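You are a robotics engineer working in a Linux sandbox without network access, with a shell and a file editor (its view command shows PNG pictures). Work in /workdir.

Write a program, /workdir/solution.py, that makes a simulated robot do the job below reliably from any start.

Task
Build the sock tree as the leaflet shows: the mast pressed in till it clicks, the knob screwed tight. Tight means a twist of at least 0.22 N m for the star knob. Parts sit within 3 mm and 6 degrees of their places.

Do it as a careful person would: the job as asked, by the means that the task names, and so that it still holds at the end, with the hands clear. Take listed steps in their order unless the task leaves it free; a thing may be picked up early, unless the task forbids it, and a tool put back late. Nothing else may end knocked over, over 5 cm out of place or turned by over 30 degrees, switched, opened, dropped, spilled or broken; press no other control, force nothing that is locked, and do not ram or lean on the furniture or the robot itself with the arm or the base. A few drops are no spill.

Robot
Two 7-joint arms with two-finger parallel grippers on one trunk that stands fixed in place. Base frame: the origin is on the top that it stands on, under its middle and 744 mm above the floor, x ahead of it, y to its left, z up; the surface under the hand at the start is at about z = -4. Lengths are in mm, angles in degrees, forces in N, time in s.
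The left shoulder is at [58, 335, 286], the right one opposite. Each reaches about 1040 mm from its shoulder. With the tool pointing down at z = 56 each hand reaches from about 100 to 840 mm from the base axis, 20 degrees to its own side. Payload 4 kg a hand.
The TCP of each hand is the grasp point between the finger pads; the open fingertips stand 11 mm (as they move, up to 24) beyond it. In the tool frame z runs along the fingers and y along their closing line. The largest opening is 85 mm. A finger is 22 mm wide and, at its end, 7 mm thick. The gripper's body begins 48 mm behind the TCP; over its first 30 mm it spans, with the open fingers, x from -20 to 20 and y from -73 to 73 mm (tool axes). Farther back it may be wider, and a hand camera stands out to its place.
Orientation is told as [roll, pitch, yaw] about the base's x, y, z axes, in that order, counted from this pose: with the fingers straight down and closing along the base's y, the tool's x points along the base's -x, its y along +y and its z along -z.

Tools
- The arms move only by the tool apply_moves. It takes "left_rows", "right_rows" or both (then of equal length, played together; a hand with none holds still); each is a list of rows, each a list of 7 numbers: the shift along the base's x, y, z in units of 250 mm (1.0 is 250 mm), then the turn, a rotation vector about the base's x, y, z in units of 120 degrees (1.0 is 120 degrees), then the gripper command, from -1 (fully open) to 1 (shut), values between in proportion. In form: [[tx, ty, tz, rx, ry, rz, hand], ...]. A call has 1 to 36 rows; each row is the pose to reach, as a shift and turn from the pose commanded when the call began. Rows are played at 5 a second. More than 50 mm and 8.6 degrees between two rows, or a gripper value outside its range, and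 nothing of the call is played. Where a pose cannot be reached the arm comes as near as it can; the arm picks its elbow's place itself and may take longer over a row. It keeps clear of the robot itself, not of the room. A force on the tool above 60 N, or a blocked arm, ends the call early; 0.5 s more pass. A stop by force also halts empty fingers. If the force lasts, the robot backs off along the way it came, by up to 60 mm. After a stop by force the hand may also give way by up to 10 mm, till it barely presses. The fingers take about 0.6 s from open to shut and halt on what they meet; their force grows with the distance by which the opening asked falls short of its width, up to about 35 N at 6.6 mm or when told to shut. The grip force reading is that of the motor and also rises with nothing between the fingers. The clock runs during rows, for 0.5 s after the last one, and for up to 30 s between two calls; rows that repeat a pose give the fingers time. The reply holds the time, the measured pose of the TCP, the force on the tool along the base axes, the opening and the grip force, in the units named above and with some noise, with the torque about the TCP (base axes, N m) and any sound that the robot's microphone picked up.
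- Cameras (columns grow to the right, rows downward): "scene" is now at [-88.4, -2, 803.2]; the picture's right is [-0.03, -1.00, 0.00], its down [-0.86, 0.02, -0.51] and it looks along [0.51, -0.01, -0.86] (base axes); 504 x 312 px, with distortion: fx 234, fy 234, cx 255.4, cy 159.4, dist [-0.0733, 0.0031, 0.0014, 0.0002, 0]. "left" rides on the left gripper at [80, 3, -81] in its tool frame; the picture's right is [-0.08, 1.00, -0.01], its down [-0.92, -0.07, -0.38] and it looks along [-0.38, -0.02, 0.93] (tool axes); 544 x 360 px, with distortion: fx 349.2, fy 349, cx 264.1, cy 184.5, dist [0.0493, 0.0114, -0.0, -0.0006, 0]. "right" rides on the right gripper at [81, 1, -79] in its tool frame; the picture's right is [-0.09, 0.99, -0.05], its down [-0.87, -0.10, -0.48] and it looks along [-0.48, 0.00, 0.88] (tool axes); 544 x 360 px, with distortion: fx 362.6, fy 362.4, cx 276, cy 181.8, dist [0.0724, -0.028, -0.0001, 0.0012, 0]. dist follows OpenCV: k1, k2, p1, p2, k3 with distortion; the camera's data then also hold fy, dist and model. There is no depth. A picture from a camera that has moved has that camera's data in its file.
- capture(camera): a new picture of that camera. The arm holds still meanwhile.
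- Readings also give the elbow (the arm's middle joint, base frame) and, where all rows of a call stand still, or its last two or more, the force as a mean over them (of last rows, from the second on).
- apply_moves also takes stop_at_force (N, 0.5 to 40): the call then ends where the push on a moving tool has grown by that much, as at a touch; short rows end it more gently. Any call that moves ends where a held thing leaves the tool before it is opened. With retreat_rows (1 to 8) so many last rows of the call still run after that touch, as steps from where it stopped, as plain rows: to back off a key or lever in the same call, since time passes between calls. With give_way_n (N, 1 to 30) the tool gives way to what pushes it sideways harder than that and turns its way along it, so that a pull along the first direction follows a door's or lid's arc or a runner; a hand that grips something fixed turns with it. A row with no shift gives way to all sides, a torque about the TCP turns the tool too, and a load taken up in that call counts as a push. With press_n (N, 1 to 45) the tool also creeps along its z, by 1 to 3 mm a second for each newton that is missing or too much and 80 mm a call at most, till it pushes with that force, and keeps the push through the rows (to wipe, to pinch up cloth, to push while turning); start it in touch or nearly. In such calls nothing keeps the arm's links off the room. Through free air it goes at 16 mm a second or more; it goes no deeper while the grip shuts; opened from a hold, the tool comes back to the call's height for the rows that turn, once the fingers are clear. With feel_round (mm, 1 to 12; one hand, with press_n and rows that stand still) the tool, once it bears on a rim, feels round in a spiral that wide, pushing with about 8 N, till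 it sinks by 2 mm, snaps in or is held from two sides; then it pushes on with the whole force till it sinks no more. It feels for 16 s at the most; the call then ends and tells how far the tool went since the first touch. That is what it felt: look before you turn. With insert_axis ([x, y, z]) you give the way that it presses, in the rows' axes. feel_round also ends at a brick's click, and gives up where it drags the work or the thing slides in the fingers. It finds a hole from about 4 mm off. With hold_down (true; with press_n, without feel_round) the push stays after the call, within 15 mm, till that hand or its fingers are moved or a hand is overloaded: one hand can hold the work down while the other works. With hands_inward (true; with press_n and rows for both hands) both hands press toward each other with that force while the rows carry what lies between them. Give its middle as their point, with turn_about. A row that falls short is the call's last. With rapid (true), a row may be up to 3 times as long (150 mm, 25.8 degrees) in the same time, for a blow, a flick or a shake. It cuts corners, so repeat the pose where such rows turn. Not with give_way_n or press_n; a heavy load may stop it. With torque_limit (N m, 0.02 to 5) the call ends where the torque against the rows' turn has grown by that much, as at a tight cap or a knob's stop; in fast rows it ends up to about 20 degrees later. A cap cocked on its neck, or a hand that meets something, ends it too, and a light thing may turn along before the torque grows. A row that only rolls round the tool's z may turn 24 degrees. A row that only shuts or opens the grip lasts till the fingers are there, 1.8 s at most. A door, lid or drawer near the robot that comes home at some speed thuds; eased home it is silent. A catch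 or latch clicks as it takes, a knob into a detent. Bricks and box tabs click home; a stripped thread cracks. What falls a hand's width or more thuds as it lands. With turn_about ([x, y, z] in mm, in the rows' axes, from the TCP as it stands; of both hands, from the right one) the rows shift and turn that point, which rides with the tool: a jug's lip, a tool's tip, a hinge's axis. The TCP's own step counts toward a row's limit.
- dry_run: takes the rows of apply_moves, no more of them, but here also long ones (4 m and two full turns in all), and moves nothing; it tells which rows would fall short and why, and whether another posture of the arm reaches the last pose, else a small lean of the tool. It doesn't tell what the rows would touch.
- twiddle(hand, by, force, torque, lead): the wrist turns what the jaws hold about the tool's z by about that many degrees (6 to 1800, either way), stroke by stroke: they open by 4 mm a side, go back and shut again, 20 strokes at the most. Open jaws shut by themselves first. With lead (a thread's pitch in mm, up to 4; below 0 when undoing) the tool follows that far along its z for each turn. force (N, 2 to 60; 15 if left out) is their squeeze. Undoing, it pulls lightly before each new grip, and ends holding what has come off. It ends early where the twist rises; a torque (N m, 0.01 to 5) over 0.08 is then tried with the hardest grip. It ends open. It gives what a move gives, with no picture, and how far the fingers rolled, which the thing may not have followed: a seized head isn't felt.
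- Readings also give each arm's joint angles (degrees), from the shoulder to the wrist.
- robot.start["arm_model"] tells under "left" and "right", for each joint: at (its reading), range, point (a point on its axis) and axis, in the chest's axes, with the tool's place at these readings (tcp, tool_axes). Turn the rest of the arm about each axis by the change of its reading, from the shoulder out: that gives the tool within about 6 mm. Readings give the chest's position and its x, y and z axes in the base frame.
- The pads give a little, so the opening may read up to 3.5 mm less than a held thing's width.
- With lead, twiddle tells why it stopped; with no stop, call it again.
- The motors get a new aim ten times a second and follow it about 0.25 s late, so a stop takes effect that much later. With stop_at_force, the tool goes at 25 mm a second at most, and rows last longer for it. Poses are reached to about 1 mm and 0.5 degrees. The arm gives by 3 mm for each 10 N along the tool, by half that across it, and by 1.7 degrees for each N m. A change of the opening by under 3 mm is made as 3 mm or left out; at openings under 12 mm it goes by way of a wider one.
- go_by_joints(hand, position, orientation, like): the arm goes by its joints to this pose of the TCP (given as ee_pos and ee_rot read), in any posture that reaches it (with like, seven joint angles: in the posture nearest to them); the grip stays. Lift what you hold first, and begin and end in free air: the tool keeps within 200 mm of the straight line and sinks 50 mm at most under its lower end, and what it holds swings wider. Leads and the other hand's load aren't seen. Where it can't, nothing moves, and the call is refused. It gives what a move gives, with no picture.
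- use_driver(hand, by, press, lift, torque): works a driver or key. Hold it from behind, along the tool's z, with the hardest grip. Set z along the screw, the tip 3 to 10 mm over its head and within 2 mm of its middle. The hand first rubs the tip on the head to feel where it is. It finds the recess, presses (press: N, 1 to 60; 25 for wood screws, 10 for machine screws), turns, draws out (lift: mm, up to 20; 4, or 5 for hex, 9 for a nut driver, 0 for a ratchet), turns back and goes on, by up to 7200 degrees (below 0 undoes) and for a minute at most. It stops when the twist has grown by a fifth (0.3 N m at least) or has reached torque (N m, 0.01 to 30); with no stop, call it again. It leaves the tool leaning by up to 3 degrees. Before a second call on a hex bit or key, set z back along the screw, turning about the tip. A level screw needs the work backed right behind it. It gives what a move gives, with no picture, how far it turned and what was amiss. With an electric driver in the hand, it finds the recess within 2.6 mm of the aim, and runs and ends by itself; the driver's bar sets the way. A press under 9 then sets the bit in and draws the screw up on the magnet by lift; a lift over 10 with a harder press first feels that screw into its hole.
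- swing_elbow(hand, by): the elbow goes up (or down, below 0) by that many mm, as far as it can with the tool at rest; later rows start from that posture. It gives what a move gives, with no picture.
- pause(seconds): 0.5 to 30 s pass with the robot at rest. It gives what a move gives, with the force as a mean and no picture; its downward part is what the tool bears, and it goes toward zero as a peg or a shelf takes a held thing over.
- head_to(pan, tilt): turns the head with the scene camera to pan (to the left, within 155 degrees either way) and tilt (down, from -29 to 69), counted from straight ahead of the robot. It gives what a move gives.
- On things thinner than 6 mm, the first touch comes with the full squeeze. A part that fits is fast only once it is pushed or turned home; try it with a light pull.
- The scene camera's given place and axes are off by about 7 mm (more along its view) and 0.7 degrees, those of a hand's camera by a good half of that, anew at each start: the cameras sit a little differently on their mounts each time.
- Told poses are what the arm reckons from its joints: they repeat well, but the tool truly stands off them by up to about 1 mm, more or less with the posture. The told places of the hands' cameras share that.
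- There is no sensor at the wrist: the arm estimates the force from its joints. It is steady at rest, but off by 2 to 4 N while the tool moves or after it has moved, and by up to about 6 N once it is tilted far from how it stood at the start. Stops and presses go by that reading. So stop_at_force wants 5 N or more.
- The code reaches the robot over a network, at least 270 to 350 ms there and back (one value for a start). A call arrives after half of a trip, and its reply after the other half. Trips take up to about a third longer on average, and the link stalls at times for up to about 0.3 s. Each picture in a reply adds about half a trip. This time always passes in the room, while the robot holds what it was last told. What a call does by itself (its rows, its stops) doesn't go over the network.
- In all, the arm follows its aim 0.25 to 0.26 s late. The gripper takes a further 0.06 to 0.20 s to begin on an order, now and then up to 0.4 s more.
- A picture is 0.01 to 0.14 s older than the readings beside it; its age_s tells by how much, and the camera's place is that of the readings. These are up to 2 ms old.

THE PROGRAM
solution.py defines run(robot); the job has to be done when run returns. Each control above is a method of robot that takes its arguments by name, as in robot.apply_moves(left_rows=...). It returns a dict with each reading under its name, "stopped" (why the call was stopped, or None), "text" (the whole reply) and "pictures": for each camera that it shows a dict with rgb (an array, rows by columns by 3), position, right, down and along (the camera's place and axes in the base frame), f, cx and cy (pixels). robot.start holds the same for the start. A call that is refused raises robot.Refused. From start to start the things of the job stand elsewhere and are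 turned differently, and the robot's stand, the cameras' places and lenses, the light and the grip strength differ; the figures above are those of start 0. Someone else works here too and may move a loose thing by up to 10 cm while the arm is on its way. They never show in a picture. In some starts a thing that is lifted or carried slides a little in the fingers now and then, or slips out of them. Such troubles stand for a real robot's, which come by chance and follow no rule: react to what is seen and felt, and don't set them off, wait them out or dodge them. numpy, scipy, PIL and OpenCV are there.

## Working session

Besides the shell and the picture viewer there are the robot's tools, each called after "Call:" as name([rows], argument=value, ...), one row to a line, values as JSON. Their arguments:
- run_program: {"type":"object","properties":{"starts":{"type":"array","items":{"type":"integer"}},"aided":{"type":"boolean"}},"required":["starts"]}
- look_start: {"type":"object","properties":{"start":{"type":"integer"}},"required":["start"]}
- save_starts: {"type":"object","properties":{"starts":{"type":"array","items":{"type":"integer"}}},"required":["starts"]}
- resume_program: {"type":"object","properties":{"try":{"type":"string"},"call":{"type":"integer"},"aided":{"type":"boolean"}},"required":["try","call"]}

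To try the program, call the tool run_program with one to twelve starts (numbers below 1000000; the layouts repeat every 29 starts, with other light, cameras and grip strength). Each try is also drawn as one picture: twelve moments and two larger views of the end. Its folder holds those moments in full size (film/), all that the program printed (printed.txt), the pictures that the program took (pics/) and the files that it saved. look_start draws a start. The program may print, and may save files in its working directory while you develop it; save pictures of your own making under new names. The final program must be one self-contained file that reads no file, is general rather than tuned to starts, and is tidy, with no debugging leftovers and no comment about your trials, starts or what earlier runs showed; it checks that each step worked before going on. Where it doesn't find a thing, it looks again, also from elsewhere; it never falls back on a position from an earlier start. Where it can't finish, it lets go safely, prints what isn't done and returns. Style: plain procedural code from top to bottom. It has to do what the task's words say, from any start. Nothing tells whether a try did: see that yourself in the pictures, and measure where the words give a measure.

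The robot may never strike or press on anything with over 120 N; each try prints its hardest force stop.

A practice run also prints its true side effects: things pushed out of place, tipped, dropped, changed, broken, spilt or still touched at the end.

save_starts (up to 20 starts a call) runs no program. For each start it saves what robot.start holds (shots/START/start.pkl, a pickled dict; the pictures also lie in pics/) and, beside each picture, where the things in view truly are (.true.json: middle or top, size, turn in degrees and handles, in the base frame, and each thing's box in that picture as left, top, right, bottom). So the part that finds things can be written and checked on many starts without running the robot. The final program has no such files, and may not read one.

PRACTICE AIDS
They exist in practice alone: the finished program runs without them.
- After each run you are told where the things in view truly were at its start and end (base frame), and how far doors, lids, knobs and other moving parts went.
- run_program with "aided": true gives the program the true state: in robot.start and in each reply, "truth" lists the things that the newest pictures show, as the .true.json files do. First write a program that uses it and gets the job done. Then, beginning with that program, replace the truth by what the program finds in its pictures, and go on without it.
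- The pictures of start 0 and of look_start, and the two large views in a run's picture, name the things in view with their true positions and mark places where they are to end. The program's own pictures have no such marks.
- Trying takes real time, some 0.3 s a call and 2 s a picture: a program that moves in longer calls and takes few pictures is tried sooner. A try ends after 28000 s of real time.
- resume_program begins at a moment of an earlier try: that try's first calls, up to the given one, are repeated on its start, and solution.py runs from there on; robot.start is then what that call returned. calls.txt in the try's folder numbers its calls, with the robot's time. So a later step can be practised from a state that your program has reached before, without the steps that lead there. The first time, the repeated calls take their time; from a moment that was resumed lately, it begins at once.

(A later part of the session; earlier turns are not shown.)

```bash
cd /workdir && cat src/g_hand.py
```

```text
# ---------------------------------------------------------------- gripping

# Where a part can be held: the spot between the pads, the closing lines, the width there, how far
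# the fingertips may go past the spot, and how awkward it is to fit the part from that hold.
UNFIT = 100.0
HOLDS = {
    "mast": [(Z * z, ring(1, 4), 19.8, (12, 7, 3), cost)
             for z, cost in ((68, 0), (85, 0.3), (110, 0.8), (20, UNFIT), (150, UNFIT))],
    "hub": [(Z * 15, ring(1, 4), 57.5, (9, 5), 0)],
    "arm": [*((X * x + Z * 5.8, [Y, -Y], 11.6, (12, 8, 4), cost)
              for x, cost in ((24, 0), (42, 1.5), (62, 4), (103, UNFIT))),
            *((X * x + Z * 5.8, [Z, -Z], 11.6, (8, 4, 2, -1.5, -5), UNFIT) for x in (19, 33, 47, 61, 97, 103.4, 110)),
            (Z * -13.5, [X, -X], 9.7, (6, 3), UNFIT), (X * 103.4 + Z * 25, [X, -X], 52.5, (3,), UNFIT)],
    "disc": [(Z * 13, ring(1, 12), 23.0, (5, 2), 0), (Z * 21.5, ring(1, 12), 23.0, (7.5,), 1.5),
             (Z * 3.5, ring(1, 12), 52.8, (2,), 3)],
    "knob": [(Z * 13, ring(1, 12), 33.5, (9, 5), 0), (Z * 6, ring(1, 12), 33.5, (5,), UNFIT)],
}
GRIPS = {}


def fitting_cost(sort, closing, lean):
    """How awkward it is to fit a part with the tool leaning so far about this closing line."""
    if sort == "arm":
        return UNFIT if closing[2] or abs(lean) > 20 else float(closing[1] < 0)
    least, most = {"mast": (30, 60), "hub": (-30, 30), "disc": (-30, 30), "knob": (0, 0)}[sort]
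    return 0 if least <= lean <= most else UNFIT


def grips(name):
    """All grips on a part, each with the part's seat in the tool frame."""
    sort, scale = kind(name), SITE["scale"]
    if sort not in GRIPS:
        GRIPS[sort] = []
        for spot, closings, width, depths, cost in HOLDS[sort]:
            for closing, lean, depth in itertools.product(closings, range(-180, 180, 15), depths):
                closing = np.r_[closing, 0][:3]
                way = carry(pose(turn=-lean * closing), Y if closing[2] else -Z)
                tool = frame((spot + way * depth) * scale - way * fingertip(width * scale), way, np.cross(closing, way))
                slant = abs(way @ SLIM.get(sort, 0 * Z))
                if slant > 0.75 or depth + 11 * slant < 1.9:
                    continue
                if gaps((tool @ hand_boxes(width * scale + 8))[None], shape(name)["boxes"])[0] > 0.8:
                    GRIPS[sort].append(dict(seat=inv(tool), width=width * scale, spot=spot * scale,
                                            cost=3 / max(depth, 1) + 4 * (sort == "arm" and closing[0] != 0),
                                            fitting=cost + fitting_cost(sort, closing, lean)))
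    return GRIPS[sort]


def roominess(tools, load, others):
    """A cost for each tool pose: 0 with room all round, 100 where the load would touch something."""
    gap = gaps(tools[:, None] @ load, others, 10.0)
    return np.clip(1 - gap / 6, 0, 1) + 100.0 * (gap < 1)


def way_in(tools):
    """For a tool pose, or for each of several, the poses on the straight way into it."""
    return tools[..., None, :, :] @ np.array([pose(-Z * back) for back in (0, 15, 30, 55)])


def pick_options(name):
    """The ways to take a loose part where it lies: (cost, hand, grip, opening, the tool's pose).

    The pads may come a little askew to the faces of a slim part; they turn it square as they shut.
    """
    options, room = [], room_boxes([name])
    for grip, askew in itertools.product(grips(name), (0, 7, -7, 14, -14) if kind(name) in SLIM else [0]):
        spot = pose(carry(grip["seat"], grip["spot"]))
        tools = way_in(PLACE[name] @ inv(grip["seat"]) @ spot @ pose(turn=X * askew) @ inv(spot))
        lean = angle(tools[0, :3, 2], -Z)
        if lean > 63 or roominess(tools[:1], hand_boxes(grip["width"]), room)[0] >= 100:
            continue
        tight, opening = min((roominess(tools, hand_boxes(opening), room).max() + cost, opening)
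                             for opening, cost in zip(grip["width"] + np.array([22, 14, 8, 5]), (0, 0.3, 0.8, 3)))
        cost = grip["cost"] + abs(askew) / 6 + tight + (lean / 45) ** 2
        cost += sum(norm(tools[0, :3, 3] - at[:3, 3]) + norm(turn_between(tools[0], at)) < 25 for at in MISSED)
        options += [(cost + strain(hand, tools).max(), hand, grip, opening, tools[0]) for hand in HANDS]
    return cheapest(options)


def cheapest(options):
    """The options that can be done, the best first."""
    return sorted((option for option in options if option[0] < 100), key=lambda option: option[0])


def setting_costs(hand, name, grip):
    """For each of a part's places in the tree, how awkward it is to set it there from this grip and let go.

    The wrist had better keep off the other hand's side and be wound back for the knob, and a drying arm had better
    not reach out over others that are still to come.
    """
    if grip["fitting"] >= UNFIT:
        return np.array([UNFIT])
    targets, entry = seats(name)
    tools = np.array(targets) @ inv(grip["seat"])
    above = pose(Z * (entry + 30)) @ tools
    costs = np.maximum(strain(hand, tools), strain(hand, above)) + (angle(tools[:, :3, 2], -Z) / 45) ** 2
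    costs += 3 * np.maximum(SIDE[hand] * tools[:, 1, 2], 0)
    if name == "knob":
        costs += angle(tools[:, :3, 0], np.cross(Z, tools[:, :3, 3] - shoulder(hand))) / 60
    for other in loose("arm") if kind(name) == "arm" else ():
        if other != name and other in PLACE:
            apart = centre(other, PLACE[other]) - [carry(at, 110 * X) for at in targets]
            costs += 3 * np.clip(1 - norm(apart[:, :2]) / 220, 0, 1)
    return costs + grip["fitting"] + roominess(tools, hand_boxes(min(grip["width"] + 12, WIDE)), room_boxes([name]))


def locate(name):
    """Gets a loose part's pose from two close pictures, and looks for it where it is gone."""
    sort, spot = kind(name), None
    for farther in (0, 0, 25, 50, 75):
        if name not in PLACE:
            search(sort, spot)
        need(name in PLACE, f"the {sort} is not to be found")
        before, spot = PLACE[name], centre(name, PLACE[name])
        length = before[:3, :3] @ SLIM.get(sort, 0 * Z)
        distance = farther + (265 if sort == "mast" else 215)
        views = look_twice(HANDS, carry(before, shape(name)["points"][::15]), distance, length)
        update_places(sort, views)
        if name in PLACE and PLACE[name] is not before and len(showing(name, PLACE[name], views, 0.75)) == 2:
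            return
        if name in PLACE and PLACE[name] is before:
            del PLACE[name]
    raise Trouble(f"the {sort} cannot be made out well")


def ends_borne(name, at, view):
    """Whether a picture bears out the edges that run across a long part. The others fit anywhere along it."""
    form, length = shape(name), SLIM[kind(name)]
    crosswise = np.abs(form["tangents"] @ length) < 0.5
    ends = {key: values if key in ("boxes", "solids") else values[crosswise] for key, values in form.items()}
    at, _ = fit(form, at, [view], (8, 4, 2), [0.5] * 6)
    at, score = fit(ends, at, [view], (8, 4, 2), (*(0.1 + 2 * length), 0.01, 0.01, 0.01), pivot=at)
    return score > 0.14 or visible_edges(ends, at, view)[3].sum() < 4


def unmoved(name, view):
    """Whether a picture from just over a part shows it where it is thought to be."""
    at, score = fit(shape(name), PLACE[name], [view], (6, 4, 2), (0.5, 0.5, 0.1, 0.1, 0.1, 0.5))
    near = score > 0.3 and norm(centre(name, at) - centre(name, PLACE[name])) < 3
    return near and (kind(name) not in SLIM or ends_borne(name, at, view))


def check_hold(hand):
    """Makes sure that the hand still has its part. If not, the fingers are opened, as they may have met another."""
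    hold = HELD[hand]
    if opening_of(hand) < hold["width"] / 2:
        SITE["lost at"] = centre(hold["name"], tool_pose(hand) @ hold["seat"])
        del HELD[hand]
        PLACE.pop(hold["name"], None)
        set_jaws(hand, hold["width"] + 4)
        raise Trouble(f"the {kind(hold['name'])} slipped out")


def back_off(hand, by=55):
    slide(hand, tool_pose(hand) @ pose(-Z * by), 12)


def let_go(hand):
    """Opens the fingers a little and draws them back. The part is taken to stay where it is."""
    hold = HELD.pop(hand)
    PLACE[hold["name"]] = tool_pose(hand) @ hold["seat"]
    set_jaws(hand, hold["width"] + 12)
    back_off(hand)


def grasp(hand, name, grip, tool):
    """Goes in from just behind a grip and shuts the fingers; tells whether they hold the part."""
    opening = JAWS[hand]
    if slide(hand, tool, 5, stop_at_force=9) or norm(tool_pose(hand)[:3, 3] - tool[:3, 3]) < 2:
        set_jaws(hand, 0)
        if abs(opening_of(hand) - grip["width"]) < 5:
            HELD[hand] = dict(grip, name=name, failures=0)
            return True
        set_jaws(hand, opening)
    back_off(hand)
    return False


def lift(hand, name, grip, tool):
    """Grasps a loose part from just over it and lifts it clear."""
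    need(unmoved(name, snap(hand)), f"the {kind(name)} has been moved")
    need(grasp(hand, name, grip, tool), f"the {kind(name)} did not come between the fingers")
    if kind(name) in SLIM and not ends_borne(name, tool_pose(hand) @ grip["seat"], snap(hand)):
        let_go(hand)
        raise Trouble(f"the {kind(name)} lies otherwise in the fingers than planned")
    ends = np.array([shifted(tool, 45 * Z), tool @ pose(-55 * Z)])
    slide(hand, ends[gaps(ends[:, None] @ load_boxes(hand), room_boxes(), 8.0).argmax()], 9)
    check_hold(hand)


def pick(name, options):
    """Takes a loose part by the first of these options that an arm can get to; tells whether one could."""
    for _, hand, grip, opening, tool in options[:8] + options[8:60:5]:
        park(OTHER[hand])
        if abs(JAWS[hand] - opening) > 1:
            set_jaws(hand, opening)
        if travel(hand, tool @ pose(-55 * Z), tool):
            try:
                lift(hand, name, grip, tool)
            except Trouble:
                MISSED.append(tool)
                raise
            return True
    return False


def see_held(hand, views):
    """Finds how the part sits in the fingers now.

    A fit that has the part slid counts for less where it also has more of it out of sight.
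    """
    hold, here = HELD[hand], tool_pose(hand)
    form, pivot = shape(hold["name"]), here @ pose(carry(hold["seat"], hold["spot"]))
    before = here @ hold["seat"]

    def shown(at):
        return 0.01 + sum(in_sight(view, carry(at, form["points"])).mean() for view in views)

    def tried(slip, roll=0.15):
        start = pivot @ slip @ inv(pivot) @ before
        at, score = fit(form, start, views, (10, 6, 4, 3, 2), (2, 0.5, 2, roll, 2, 0.3), pivot)
        return score * min(1, shown(at) / shown(before)) ** 0.5, inv(here) @ at

    firm = tried(pose())
    slips = [pose((x, 0, z), Y * turn) for x in (-8, 0, 8) for z in (-5, 0, 6) for turn in (-22, -10, 0, 10, 22)]
    slid = best_of([*map(tried, slips), *(tried(pose(turn=X * turn), 2) for turn in (-14, -7, 7, 14))])
    score, seat = slid if slid[0] > firm[0] + 0.05 else firm
    need(score > 0.25, f"the {kind(hold['name'])} cannot be made out in the fingers")
    hold["seat"] = seat


# ---------------------------------------------------------------- changing the grip

# The axes that point up when a part rests on the board, and how far each rest is from the one to fit it from.
RESTS = {"mast": [(up, 0) for up in (X, -X, Y, -Y)], "hub": [(Z, 0), *((up, 6) for up in (X, -X, Y, -Y))],
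         "arm": [(Y, 0), (-Y, 0)], "disc": [(Z, 0), (-Z, 12)],
         "knob": [(Z, 0), (-Z, 12), *((heading(side), 6) for side in range(30, 360, 60))]}


def takeovers(grip, wanted):
    """Those of the wanted grips (cost, grip) that leave room for a hand that has this grip."""
    def swept(grip, spare):
        return np.concatenate([tool @ hand_boxes(grip["width"] + spare) for tool in way_in(inv(grip["seat"]))[::3]])

    room = gaps(np.array([swept(other, 16) for _, other in wanted]), swept(grip, 12), 30.0) if wanted else []
    return cheapest((cost + (30 - gap) / 8 + 100 * (gap < 6), other) for (cost, other), gap in zip(wanted, room))


def wanted_grips(hand, name):
    """The grips (cost, grip) from which this hand can set the part into the tree."""
    return cheapest((grip["cost"] + setting_costs(hand, name, grip).min(), grip) for grip in grips(name))


def meetings(hand, grip):
    """Poses of the held part at which the other hand can take it by this grip, the best first."""
    hold, other = HELD[hand], OTHER[hand]
    giver, taker = inv(hold["seat"]), inv(grip["seat"])
    between = inv(frame(grip["spot"], giver[:3, 2] - taker[:3, 2] + Z / 99, taker[:3, 0] + taker[:3, 1] / 9))
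    turns = np.array([pose(turn=Z * yaw) @ pose(turn=Y * pitch) @ pose(turn=Z * roll) @ between
                      for yaw in range(0, 360, 20) for pitch in (70, 90, 110) for roll in range(0, 360, 20)])
    spots = np.array([*map(pose, itertools.product((330, 430, 530, 630), range(-300, 301, 100), (150, 240, 330)))])
    poses = (spots[:, None] @ turns).reshape(-1, 4, 4)
    costs = norm(poses[:, :3, 3] - tool_pose(hand)[:3, 3]) / 1000
    for who, tool in ((hand, giver), (other, taker)):
        costs += np.maximum(strain(who, poses @ tool), strain(who, poses @ tool @ pose(-55 * Z)))
        costs += (angle((poses @ tool)[:, :3, 2], -Z) / 70) ** 2
    costs += angle(poses[:, :3, :3] @ (giver[:3, 2] - taker[:3, 2]), -Y * SIDE[hand]) ** 2 / 50 ** 2
    drawn_back = pose(-55 * Z) @ hand_boxes(WIDE)
    both = np.concatenate([giver @ load_boxes(hand), giver @ drawn_back, taker @ drawn_back])
    poses = poses[np.argsort(costs)[:min(600, np.sum(costs < 100))]]
    return poses[gaps(poses[:, None] @ both, room_boxes()) > 30] if len(poses) else poses


def hand_over(hand, choice):
    """Passes the part to the other hand, which takes it by one of these grips; tells whether it did."""
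    hold, other = HELD[hand], OTHER[hand]
    name = hold["name"]
    for _, grip in choice[:4]:
        for at in meetings(hand, grip)[:40:8]:
            park(other)
            arrived = travel(hand, at @ inv(hold["seat"]), at @ inv(hold["seat"]) @ pose(-55 * Z))
            check_hold(hand)
            if arrived and abs(JAWS[other] - grip["width"] - 16) > 1:
                set_jaws(other, grip["width"] + 16)
            if arrived and travel(other, at @ inv(grip["seat"]) @ pose(-55 * Z), at @ inv(grip["seat"])):
                check_hold(hand)
                see_held(hand, [snap(hand), snap(other)])
                need(takeovers(hold, [(0, grip)]), f"the {kind(name)} has slid in the fingers")
                tool = tool_pose(hand) @ hold["seat"] @ inv(grip["seat"])
                slide(other, tool @ pose(-40 * Z), 10)
                need(grasp(other, name, grip, tool), f"the {kind(name)} did not come between the fingers")
                let_go(hand)
                check_hold(other)
                return True
    return False


def resting_options(hand, rests):
    """Free places on the board where the hand can lay its part down in one of these rests: (cost, the part's pose).

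    A part that is not yet upright there has to lie so that a hand can come at its top face.
    """
    hold = HELD[hand]
    name, form = hold["name"], shape(hold["name"])
    room, fingers = room_boxes(), hand_boxes(hold["width"] + 12)
    standing = room[room[:, 2, 3] > SITE["level"]]
    spots = carry(SITE["board"], list(itertools.product(range(-330, 331, 22), range(-108, 109, 36), [0])))
    options = []
    for up, cost in rests:
        rest = inv(frame(middle(name), up, np.roll(up, 1) + 0.1))
        rest = shifted(rest, Z * (1.5 - carry(rest, form["points"])[:, 2].min()))
        lean = angle((rest @ inv(hold["seat"]))[:3, 2], -Z)
        if lean < 63:
            poses = np.array([pose(spot, Z * yaw) @ rest for spot in spots for yaw in range(0, 360, 30)])
            tools = poses @ inv(hold["seat"])
            free = gaps(poses[:, None] @ form["boxes"], standing, 90.0)
            costs = cost + lean / 45 + (90 - free) / 30 + 100 * (free < 10)
            costs += [0 if on_board(carry(at, form["points"][::9]), 19) else 100 for at in poses]
            costs += np.max([np.abs(norm(poses[:, :2, 3] - shoulder(who)[:2]) - 480) / 100 for who in HANDS], 0)
            costs += strain(hand, tools) + roominess(tools, fingers, room)
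            if cost and not up[2]:
                onward = [poses @ frame(middle(name) + 20 * (up + Z), -up - Z, x) for x in (Z, -Z)]
                efforts = [strain(who, tool) + roominess(tool, fingers, room) for who in HANDS for tool in onward]
                costs += np.min(efforts, 0).clip(0, 5)
            options += zip(costs, poses)
    return cheapest(options)


def put_down(hand, upright=False):
    """Lays the part on a free place of the board; tells whether it did."""
    park(OTHER[hand])
    rests = RESTS[kind(HELD[hand]["name"])]
    for _, at in resting_options(hand, rests[:1] if upright else rests)[:40:4]:
        tool = at @ inv(HELD[hand]["seat"])
        arrived = travel(hand, shifted(tool, 35 * Z), tool)
        check_hold(hand)
        if arrived:
            slide(hand, shifted(tool, -2 * Z), 3, stop_at_force=6)
            let_go(hand)
            return True
    return False


def regrip_cost(hand, name, grip, wanted):
    """How much it takes to get from this grip to setting the part into the tree."""
    direct = setting_costs(hand, name, grip).min()
    passed = min((cost for cost, _ in takeovers(grip, wanted[OTHER[hand]][:24])), default=20)
    if kind(name) in SLIM:
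        return min(direct, 3 + passed)
    lean = angle(grip["seat"][2, :3], -Z)
    fingers, ground = inv(grip["seat"]) @ hand_boxes(grip["width"] + 12), box((-500, 500), (-500, 500), (-50, -1.5))
    can_stand = lean < 50 and gaps(fingers[None], ground[None])[0] > 1
    return min(direct, 5 if can_stand else 12 + lean / 30, 10 + passed)


def urgency(name):
    """Parts on top of others go first, then those near the tree, which will spread over them. Lower is sooner."""
    if name not in PLACE:
        return 100
    others = np.concatenate([PLACE[other] @ shape(other)["boxes"] for other in PLACE if other != name])
    rising = np.array([shifted(PLACE[name], Z * by) @ shape(name)["boxes"] for by in range(8, 50, 8)])
    return np.clip(-gaps(rising, others).min(), 0, 10) + norm(centre(name, PLACE[name]) - PLACE["foot"][:3, 3]) / 100


def take(sort):
    """Picks up a loose part of this kind, in the grip that leads to the tree most easily."""
    if "lost at" in SITE:
        search(sort)
    tried = []
    while len(tried) < len(loose(sort)):
        name = min((name for name in loose(sort) if name not in tried), key=urgency)
        locate(name)
        tried.append(name)
        if urgency(name) < min((urgency(other) for other in loose(sort) if other not in tried), default=100) + 1.5:
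            wanted = {hand: wanted_grips(hand, name) for hand in HANDS}
            options, onward = pick_options(name), {}
            for _, hand, grip, *_ in options:
                if (hand, id(grip)) not in onward:
                    onward[hand, id(grip)] = regrip_cost(hand, name, grip, wanted)
            options = [(cost + onward[hand, id(grip)], hand, grip, *more) for cost, hand, grip, *more in options]
            if pick(name, cheapest(options)):
                return
    raise Trouble(f"no hand gets at the {sort}")


def change_grip(hand):
    """Stands a small part upright to take it anew, or passes a part to the other hand, or lays it down another way."""
    hold, other = HELD[hand], OTHER[hand]
    name = hold["name"]
    wanted = {who: wanted_grips(who, name) for who in HANDS}
    if kind(name) not in SLIM and put_down(hand, upright=True):
        return
    if hand_over(hand, takeovers(hold, wanted[other])) or put_down(hand):
        return
    passing = takeovers(hold, [(grip["cost"], grip) for grip in grips(name)])
    need(hand_over(hand, cheapest((cost + regrip_cost(other, name, grip, wanted), grip) for cost, grip in passing)),
         f"the grip on the {kind(name)} cannot be changed")


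def fetch(sort):
    """Gets a part of this kind into a hand, in a grip from which it can be set into the tree. Gives that hand.

    A part that has twice failed in one grip is laid down and taken anew.
    """
    for _ in range(6):
        if not HELD:
            take(sort)
        (hand, hold), = HELD.items()
        if hold["failures"] > 1 and put_down(hand):
            continue
        if setting_costs(hand, hold["name"], hold).min() < 100:
            return hand
        change_grip(hand)
    raise Trouble(f"no grip on the {sort} serves to fit it")
```

```bash
cd /workdir && cat src/a_base.py src/b_shapes.py src/f_look.py
```

```text
"""Builds the sock tree: mast into the foot, then hub, four drying arms, clamp disc and star knob.

Lengths are in mm and angles in degrees. A pose is a 4 x 4 matrix. A box is a 4 x 4 matrix too:
its columns are its three half edges and its middle.
"""
import functools
import itertools

import cv2
import numpy as np
from scipy.spatial.transform import Rotation

HANDS = ("left", "right")
OTHER = {"left": "right", "right": "left"}
SIDE = {"left": 1, "right": -1}
X, Y, Z = np.eye(3)
DOWN = np.diag([-1.0, 1.0, -1.0, 1.0])      # the tool with its fingers straight down
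WIDE = 85.0                                 # the largest opening

RIG = {}        # the robot, its arm model and its newest readings
LENS = {}       # hand: its camera's data
TOLD = {}       # hand: the pose of its camera in the tool frame, as the robot tells it
MOUNT = {}      # hand: that pose as measured
JAWS = {}       # hand: the opening last asked for
TRAIL = {}      # hand: the stations of its last way through free air
HELD = {}       # hand: the name of the part that it holds, its width and its seat (its pose in the tool frame)
SITE = {}       # the kit's scale, the height of board and table, and what stands fixed
PLACE = {}      # part: its pose as last seen
BUILT = []      # the parts that are in the tree
MISSED = []     # the tool poses at which a pick has failed
HEARD = []      # the sounds that the microphone has picked up


class Trouble(Exception):
    """A step did not work."""


def need(condition, complaint):
    if not condition:
        raise Trouble(complaint)


# ---------------------------------------------------------------- geometry

def norm(v):
    return np.linalg.norm(v, axis=-1)


def unit(v):
    v = np.asarray(v, float)
    return v / np.maximum(norm(v), 1e-9)[..., None]


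def dot(a, b):
    return (a * b).sum(-1)


def across(v, axis):
    """What is left of v without its part along a unit axis."""
    return v - dot(v, axis)[..., None] * axis


def angle(a, b):
    return np.degrees(np.arccos(np.clip(dot(unit(a), unit(b)), -1, 1)))


def heading(degrees):
    return np.array([np.cos(np.radians(degrees)), np.sin(np.radians(degrees)), 0.0])


def pose(at=(0, 0, 0), turn=(0, 0, 0)):
    """A pose from a place and a rotation vector."""
    result = np.eye(4)
    result[:3, :3] = cv2.Rodrigues(np.radians(np.asarray(turn, float)))[0]
    result[:3, 3] = at
    return result


def frame(at, z, x):
    """A pose with the given z axis and an x axis as near to the given one as can be."""
    result = pose(at)
    z = unit(z)
    x = unit(across(np.asarray(x, float), z))
    result[:3, :3] = np.array([x, np.cross(z, x), z]).T
    return result


def inv(a):
    return np.linalg.inv(a)


def shifted(a, by):
    return pose(by) @ a


def carry(a, points):
    return np.asarray(points, float) @ a[:3, :3].T + a[:3, 3]


def turn_between(a, b):
    """The rotation vector, in the base's axes, that takes pose a to pose b."""
    return Rotation.from_matrix(b[:3, :3] @ a[:3, :3].T).as_rotvec(degrees=True)


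def box(x, y, z):
    """The box that spans these three ranges."""
    ranges = np.array([x, y, z], float)
    result = np.diag([*np.abs(ranges[:, 1] - ranges[:, 0]) / 2, 1])
    result[:3, 3] = ranges.mean(1)
    return result


def beam(a, b, half_x, half_y, x=X):
    """The box round the line from a to b."""
    along = np.subtract(b, a)
    return frame(a, along, x) @ box((-half_x, half_x), (-half_y, half_y), (0, norm(along)))


def gaps(movers, others, most=40.0):
    """For each set of boxes in movers, its least distance from the other boxes (below 0: overlap)."""
    a = movers.reshape(-1, 4, 4)
    spread_a, spread_b = np.abs(a[:, :3, :3]).sum(2), np.abs(others[:, :3, :3]).sum(2)
    apart = np.abs(a[:, None, :3, 3] - others[None, :, :3, 3]) - spread_a[:, None] - spread_b[None]
    i, j = np.nonzero(apart.max(2) < most)
    halves = np.concatenate([a[i, :3, :3], others[j, :3, :3]], 2)
    faces = unit(halves.transpose(0, 2, 1))
    skew = np.cross(faces[:, :3, None], faces[:, None, 3:]).reshape(-1, 9, 3)
    axes = np.concatenate([faces, unit(skew + 1e-7)], 1)
    between = np.abs(dot(axes, (a[i, :3, 3] - others[j, :3, 3])[:, None]))
    result = np.full(len(a), most)
    np.minimum.at(result, i, (between - np.abs(axes @ halves).sum(2)).max(1))
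    return result.reshape(movers.shape[:-2]).min(-1)


# ---------------------------------------------------------------- the kit's shapes, at scale 1

def ring(radius, count=24, x=0.0):
    turns = np.arange(count) * 2 * np.pi / count
    return np.array([x + radius * np.cos(turns), radius * np.sin(turns)]).T


def oblong(half_x, half_y, x=0.0, y=0.0, cut=0.0):
    corners = []
    for a, b in ((1, 1), (-1, 1), (-1, -1), (1, -1)):
        pair = [(a * half_x, b * (half_y - cut)), (a * (half_x - cut), b * half_y)][::a * b]
        corners += pair if cut else pair[:1]
    return np.array(corners) + (x, y)


def square(half, **more):
    return oblong(half, half, **more)


SOCKET_TOP, SHOULDER, STUD_TIP = 44.8, 168.1, 229.6     # heights on the foot and along the mast
HUB_HIGH, HOLE_OUT = 24.0, 18.9                         # the hub, and its outer holes from its middle
BAR_HIGH, LEG_LONG, PEGS = 11.6, 19.7, (79.9, 126.8)    # a drying arm; x runs from its leg along its bar
DISC_HIGH = 17.9
BOARD_THICK = 8.8

# Each thing is a set of upright prisms: colour, outline, lower and upper end.
# A hole is drawn where it opens, at the second height.
KIT = {
    "foot": [("white", ring(74.4, 72), 0, 11), ("white", square(17.6, cut=2), 14, SOCKET_TOP),
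             ("hole", square(10.3), 14, SOCKET_TOP)],
    "mast": [("wood", square(9.9), 0, SHOULDER), ("wood", square(5.95), SHOULDER, 191.3),
             ("steel", ring(3.75, 12), 191.3, STUD_TIP)],
    "hub": [("teal", square(28.75, cut=2.7), 0, HUB_HIGH), ("hole", square(6.35), 0, HUB_HIGH),
            *[("hole", square(5.3, x=x, y=y), 0, HUB_HIGH) for x, y in ring(HOLE_OUT, 4)]],
    "arm": [("wood", oblong(70.45, 5.8, x=64), 0, BAR_HIGH), ("wood", square(4.87), -LEG_LONG, 0),
            *[("teal", ring(2.8, 10, x), BAR_HIGH, 24.1) for x in PEGS]],
    "disc": [("white", ring(26.4, 48), 0, 6.5), ("white", ring(11.5), 6.5, DISC_HIGH),
             ("hole", ring(4.5, 16), 0, DISC_HIGH), ("hole", ring(4.5, 16), DISC_HIGH, 0)],
    "knob": [("red", ring(15.55 + 1.2 * np.cos(np.arange(36) * np.pi / 3), 36), 6, 19.9), ("red", ring(8.8, 16), 0, 6),
             ("hole", ring(11.2), 0, 20.5), ("hole", ring(4, 16), 6, 0)],
    "board": [("white", oblong(355, 153), -BOARD_THICK, 0),
              *[("wood", oblong(80, 4.5, x=240, y=y), 0, 21) for y in (-37, 37)],
              *[("wood", oblong(22, 4, x=-165, y=y), 0, 8) for y in (-37, 80)]],
    "leaflet": [("white", oblong(210, 148.5, y=148.5), -1, 0)],
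}
ARMS = ("arm 1", "arm 2", "arm 3", "arm 4")
SLIM = {"mast": Z, "arm": X}    # the long parts, each with the axis along it
SHAPES = {}


def kind(name):
    return name.split()[0]


def make_shape(pieces, scale, spacing):
    """Boxes, bounding planes and points along the edges of a thing made of upright prisms."""
    boxes, solids, edges = [], [], []
    for number, (colour, outline, low, high) in enumerate(pieces):
        low, high = low * scale, high * scale
        corners = np.c_[outline * scale, np.zeros(len(outline))]
        following = np.roll(corners, -1, 0)
        walls = unit(np.cross(following - corners, Z))
        lines = []
        for a, b, wall, before in zip(corners, following, walls, np.roll(walls, 1, 0)):
            if colour == "hole":
                face = Z if high > low else -Z
                lines.append((a + high * Z, b + high * Z, face, -face, -wall))
            else:
                lines += [(a + high * Z, b + high * Z, wall, Z, wall + Z),
                          (a + low * Z, b + low * Z, wall, -Z, wall - Z),
                          (a + low * Z, a + high * Z, wall, before, wall + before)]
        for a, b, face, other_face, outward in lines:
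            count = max(1, int(norm(b - a) / spacing + 0.4))
            edges += [(a + (b - a) * (k + 0.5) / count, unit(b - a), face, other_face, outward, number, colour)
                      for k in range(count)]
        if colour != "hole":
            solids.append(np.vstack([np.c_[walls, -dot(walls, corners)], [0, 0, 1, -high], [0, 0, -1, low]]))
            bounds = box(*np.array([corners.min(0), corners.max(0)]).T[:2], (low, high))
            if len(corners) > 20:
                boxes += [pose(turn=Z * turn) @ bounds @ np.diag([1, 0.27, 1, 1]) for turn in range(0, 180, 30)]
            else:
                boxes.append(bounds)
    names = ("points", "tangents", "faces", "other faces", "outward", "piece", "colour")
    return dict(zip(names, map(np.array, zip(*edges))), boxes=np.array(boxes), solids=solids)


def shape(name):
    key = kind(name), SITE["scale"]
    if key not in SHAPES:
        scale, spacing = (1.0, 8.0) if name in ("board", "leaflet") else (SITE["scale"], 3.0)
        SHAPES[key] = make_shape(KIT[kind(name)], scale, spacing)
    return SHAPES[key]


def middle(name):
    points = shape(name)["points"]
    return (points.min(0) + points.max(0)) / 2


def centre(name, at):
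    return carry(at, middle(name))


# ---------------------------------------------------------------- looking

PARTS = ("mast", "hub", *ARMS, "disc", "knob")
UNSEEN = 282    # the hands stay above this height while it is not known what stands on the table
SIGHTS = [-Z] + [unit(heading(side) * slope - Z) for slope in (0.27, 0.53, 0.84) for side in range(0, 360, 45)]


def view_from(hand, tool):
    """The view that a hand would have, without its picture."""
    return dict(LENS[hand], camera=hand, tool=tool, eye=tool @ MOUNT[hand], own=hands_in_view(hand, tool))


def blocked(view, boxes):
    """The view, with more boxes counted among what hides things from it."""
    return dict(view, own=np.concatenate([view["own"], boxes]))


def aimed(hand, target, distance, sight, yaw):
    """The tool pose at which the hand's camera has the target a little above its picture's middle."""
    return frame(target - distance * sight, sight, heading(yaw)) @ pose(turn=X * -4) @ inv(MOUNT[hand])


def look(hands, points, distance, sights=SIGHTS):
    """Takes a picture of these points with whichever hand sees them best; None where neither can."""
    target = (points.min(0) + points.max(0)) / 2
    tree = tree_boxes()
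    tree = tree[gaps(tree[:, None], np.array([pose(point) for point in points])) > 4] if BUILT else tree
    options = []
    for hand in hands:
        here, load, room = tool_pose(hand), load_boxes(hand), room_boxes()
        if OTHER[hand] in HELD:
            room = np.concatenate([room, *(pose(Z * by) @ arm_boxes(OTHER[hand]) for by in (-70, 0, 40))])
        tools = np.array([aimed(hand, target, distance, sight, yaw) for sight in sights for yaw in range(0, 360, 30)])
        costs = strain(hand, tools) + angle((tools @ MOUNT[hand])[:, :3, 2], -Z) / 40
        costs += [norm(turn_between(here, tool)) / 200 + norm(tool[:3, 3] - here[:3, 3]) / 1000 for tool in tools]
        for k in np.nonzero((costs < 100) & (gaps(tools[:, None] @ load, room) > 12))[0]:
            hidden = 1 - in_sight(blocked(view_from(hand, tools[k]), tree), points).mean()
            forearm = beam(*shoulder(hand) + elbow_up(hand, tools[k]), 50, 50, Z)
            cramped = gaps(forearm[None, None], room)[0] < 8
            options += [(costs[k] + 12 * hidden + 10 * cramped, hand, tools[k])] if hidden < 0.7 else []
    for _, hand, tool in sorted(options, key=lambda option: option[0])[:10]:
        if OTHER[hand] not in HELD:
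            park(OTHER[hand])
        if travel(hand, tool):
            return snap(hand)
    return None


def look_twice(hands, points, distance, length=0 * Z):
    """Two pictures by one hand from well apart, measured across the length of a long part."""
    first = look(hands, points, distance)
    if first is None:
        return []
    sight = unit(points.mean(0) - first["eye"][:3, 3])
    others = [other for other in SIGHTS if angle(across(other, length), across(sight, length)) > 23]
    second = look([first["camera"]], points, distance, others) or look(hands, points, distance, others)
    return [first, second] if second else [first]


def tree_boxes():
    return np.concatenate([np.zeros((0, 4, 4)), *(PLACE[name] @ shape(name)["boxes"] for name in BUILT)])


def loose(sort):
    """The parts of one kind that are neither in the tree nor in a hand."""
    held = [hold["name"] for hold in HELD.values()]
    return [name for name in PARTS if kind(name) == sort and name not in (*BUILT, *held)]


def update_places(sort, views):
    """Notes where the views show loose parts of one kind, and forgets those that are gone from their places."""
    known = [PLACE[name] for name in loose(sort) if name in PLACE]
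    found = [at for rating, at in detect(sort, views, known) if rating > LEAST_RATING[sort]]
    taken = [at for name, at in PLACE.items() if name in BUILT and kind(name) == sort]
    found = [at for at in found if not any(same_spot(sort, at, other) for other in taken)][:len(loose(sort))]
    for name in loose(sort):
        if name in PLACE:
            same = [k for k, at in enumerate(found) if same_spot(sort, at, PLACE[name])]
            if same:
                at = found.pop(same[0])
                PLACE[name] = at if len(showing(sort, at, views)) > 1 else PLACE[name]
            elif showing(sort, PLACE[name], views, 0.9) or (found and sort != "arm"):
                del PLACE[name]
    PLACE.update(zip([name for name in loose(sort) if name not in PLACE], found))


def patch(spot, half):
    return np.array([spot + (x, y, 0) for x in (-half, 0, half) for y in (-half, 0, half)])


def search(sort, near=None):
    """Looks over the table, first round a given spot, till no loose part of this kind is missing."""
    spots = list(carry(SITE["board"], list(itertools.product(range(-480, 481, 160), (-190, -65, 65, 190), [0]))))
    near = SITE.pop("lost at", carry(SITE["board"], X * (240 if sort == "arm" else -240))) if near is None else near
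    spots = [np.r_[near[:2], SITE["level"]]] + sorted(spots, key=lambda spot: norm(spot - near))
    for spot in spots:
        if all(name in PLACE for name in loose(sort)):
            return
        view = look(HANDS, patch(spot, 70), 360)
        if view:
            update_places(sort, [view])


def move_tree(change):
    PLACE.update({name: change @ PLACE[name] for name in BUILT})


def search_tree():
    """Looks for the tree, by its foot, all round its last place."""
    views = look_twice([hand for hand in HANDS if hand not in HELD], patch(PLACE["foot"][:3, 3], 100), 500)
    score, foot, _ = rough_foot(views, [SITE["scale"]] if views else [])
    if score > 0.3:
        quarters = [shifted(foot, Z * (SITE["level"] - foot[2, 3])) @ pose(turn=Z * yaw) for yaw in range(0, 360, 90)]
        move_tree(min(quarters, key=lambda at: norm(turn_between(at, PLACE["foot"]))) @ inv(PLACE["foot"]))


def find_board():
    """Finds the board with the head's camera, turning the head where it must."""
    seen = []
    for pan, tilt in ((0, 57), (0, 45), (25, 52), (-25, 52), (0, 68)):
        call("head_to", pan=pan, tilt=tilt)
        seen.append(rough_board(snap("scene")))
        if seen[-1][0] > 0.82:
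            break
    rating, board = best_of(seen)
    need(rating > 0.55, "the board is not to be seen")
    return board


def views_round_foot(hand):
    """Close views of the foot with the hand turned four different ways."""
    target, views = carry(PLACE["foot"], 22 * Z), []
    away = np.degrees(np.arctan2(*(target - shoulder(hand))[1::-1]))
    park(OTHER[hand])
    for yaw, lean, side in ((70, 30, 70), (180, 30, 0), (290, 30, -70), (240, 5, 180)):
        for distance, share in ((240, 1), (270, 0.5), (330, 0)):
            tool = tool_from([0, 0, 0, *heading(away + side - 90)[:2] * lean * share, away + yaw])
            if travel(hand, shifted(tool, target - carry(tool @ MOUNT[hand] @ pose(turn=X * 4), distance * Z))):
                views.append(snap(hand))
                break
    return views


def keep_above(height):
    SITE["fixed"]["table"] = [box((-2000, 2000), (-2000, 2000), (-200, height))]


def survey():
    """Finds the board, the leaflet, the foot and the loose parts, and measures how the cameras sit."""
    for hand in HANDS:
        park(hand)
    keep_above(UNSEEN)
    SITE["board"] = find_board()
    SITE["fixed"]["beyond"] = [SITE["board"] @ box((660 * end, 2000 * end), (-1000, 1000), (0, 400)) for end in (1, -1)]
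    wide = []
    for hand in HANDS:
        end = SIDE[hand] * (1 if SITE["board"][1, 0] > 0 else -1)
        for u, v in ((100, -90), (100, 90), (330, 90), (330, -90)):
            points = patch(carry(SITE["board"], (u * end, v, 0)), 60)
            wide += filter(None, [look([hand], points, 440) or look(HANDS, points, 440)])
    need({view["camera"] for view in wide} == set(HANDS), "the hands' cameras cannot be brought over the board")
    balance_colours(wide)
    score, foot, scale = rough_foot(wide, (0.92, 0.97, 1.02, 1.07))
    need(score > 0.2, "the foot is not to be seen")
    PLACE["foot"], SITE["level"], SITE["scale"] = foot, foot[2, 3], scale
    fit_board(wide)
    fit_leaflet(wide)
    keep_above(SITE["level"] + 55)
    close = [view for hand in reversed(HANDS) for view in views_round_foot(hand)]
    foot, score = calibrate(close + wide, foot)
    need(score > 0.3, "the foot cannot be made out well")
    PLACE["foot"], SITE["level"] = foot, foot[2, 3]
    keep_above(SITE["level"] - BOARD_THICK)
    BUILT[:] = ["foot"]
    balance_colours(close + wide)
    fit_board(wide)
    fit_leaflet(wide)
    for sort in LEAST_RATING:
        update_places(sort, wide)
    for sort in LEAST_RATING:
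        search(sort)
```

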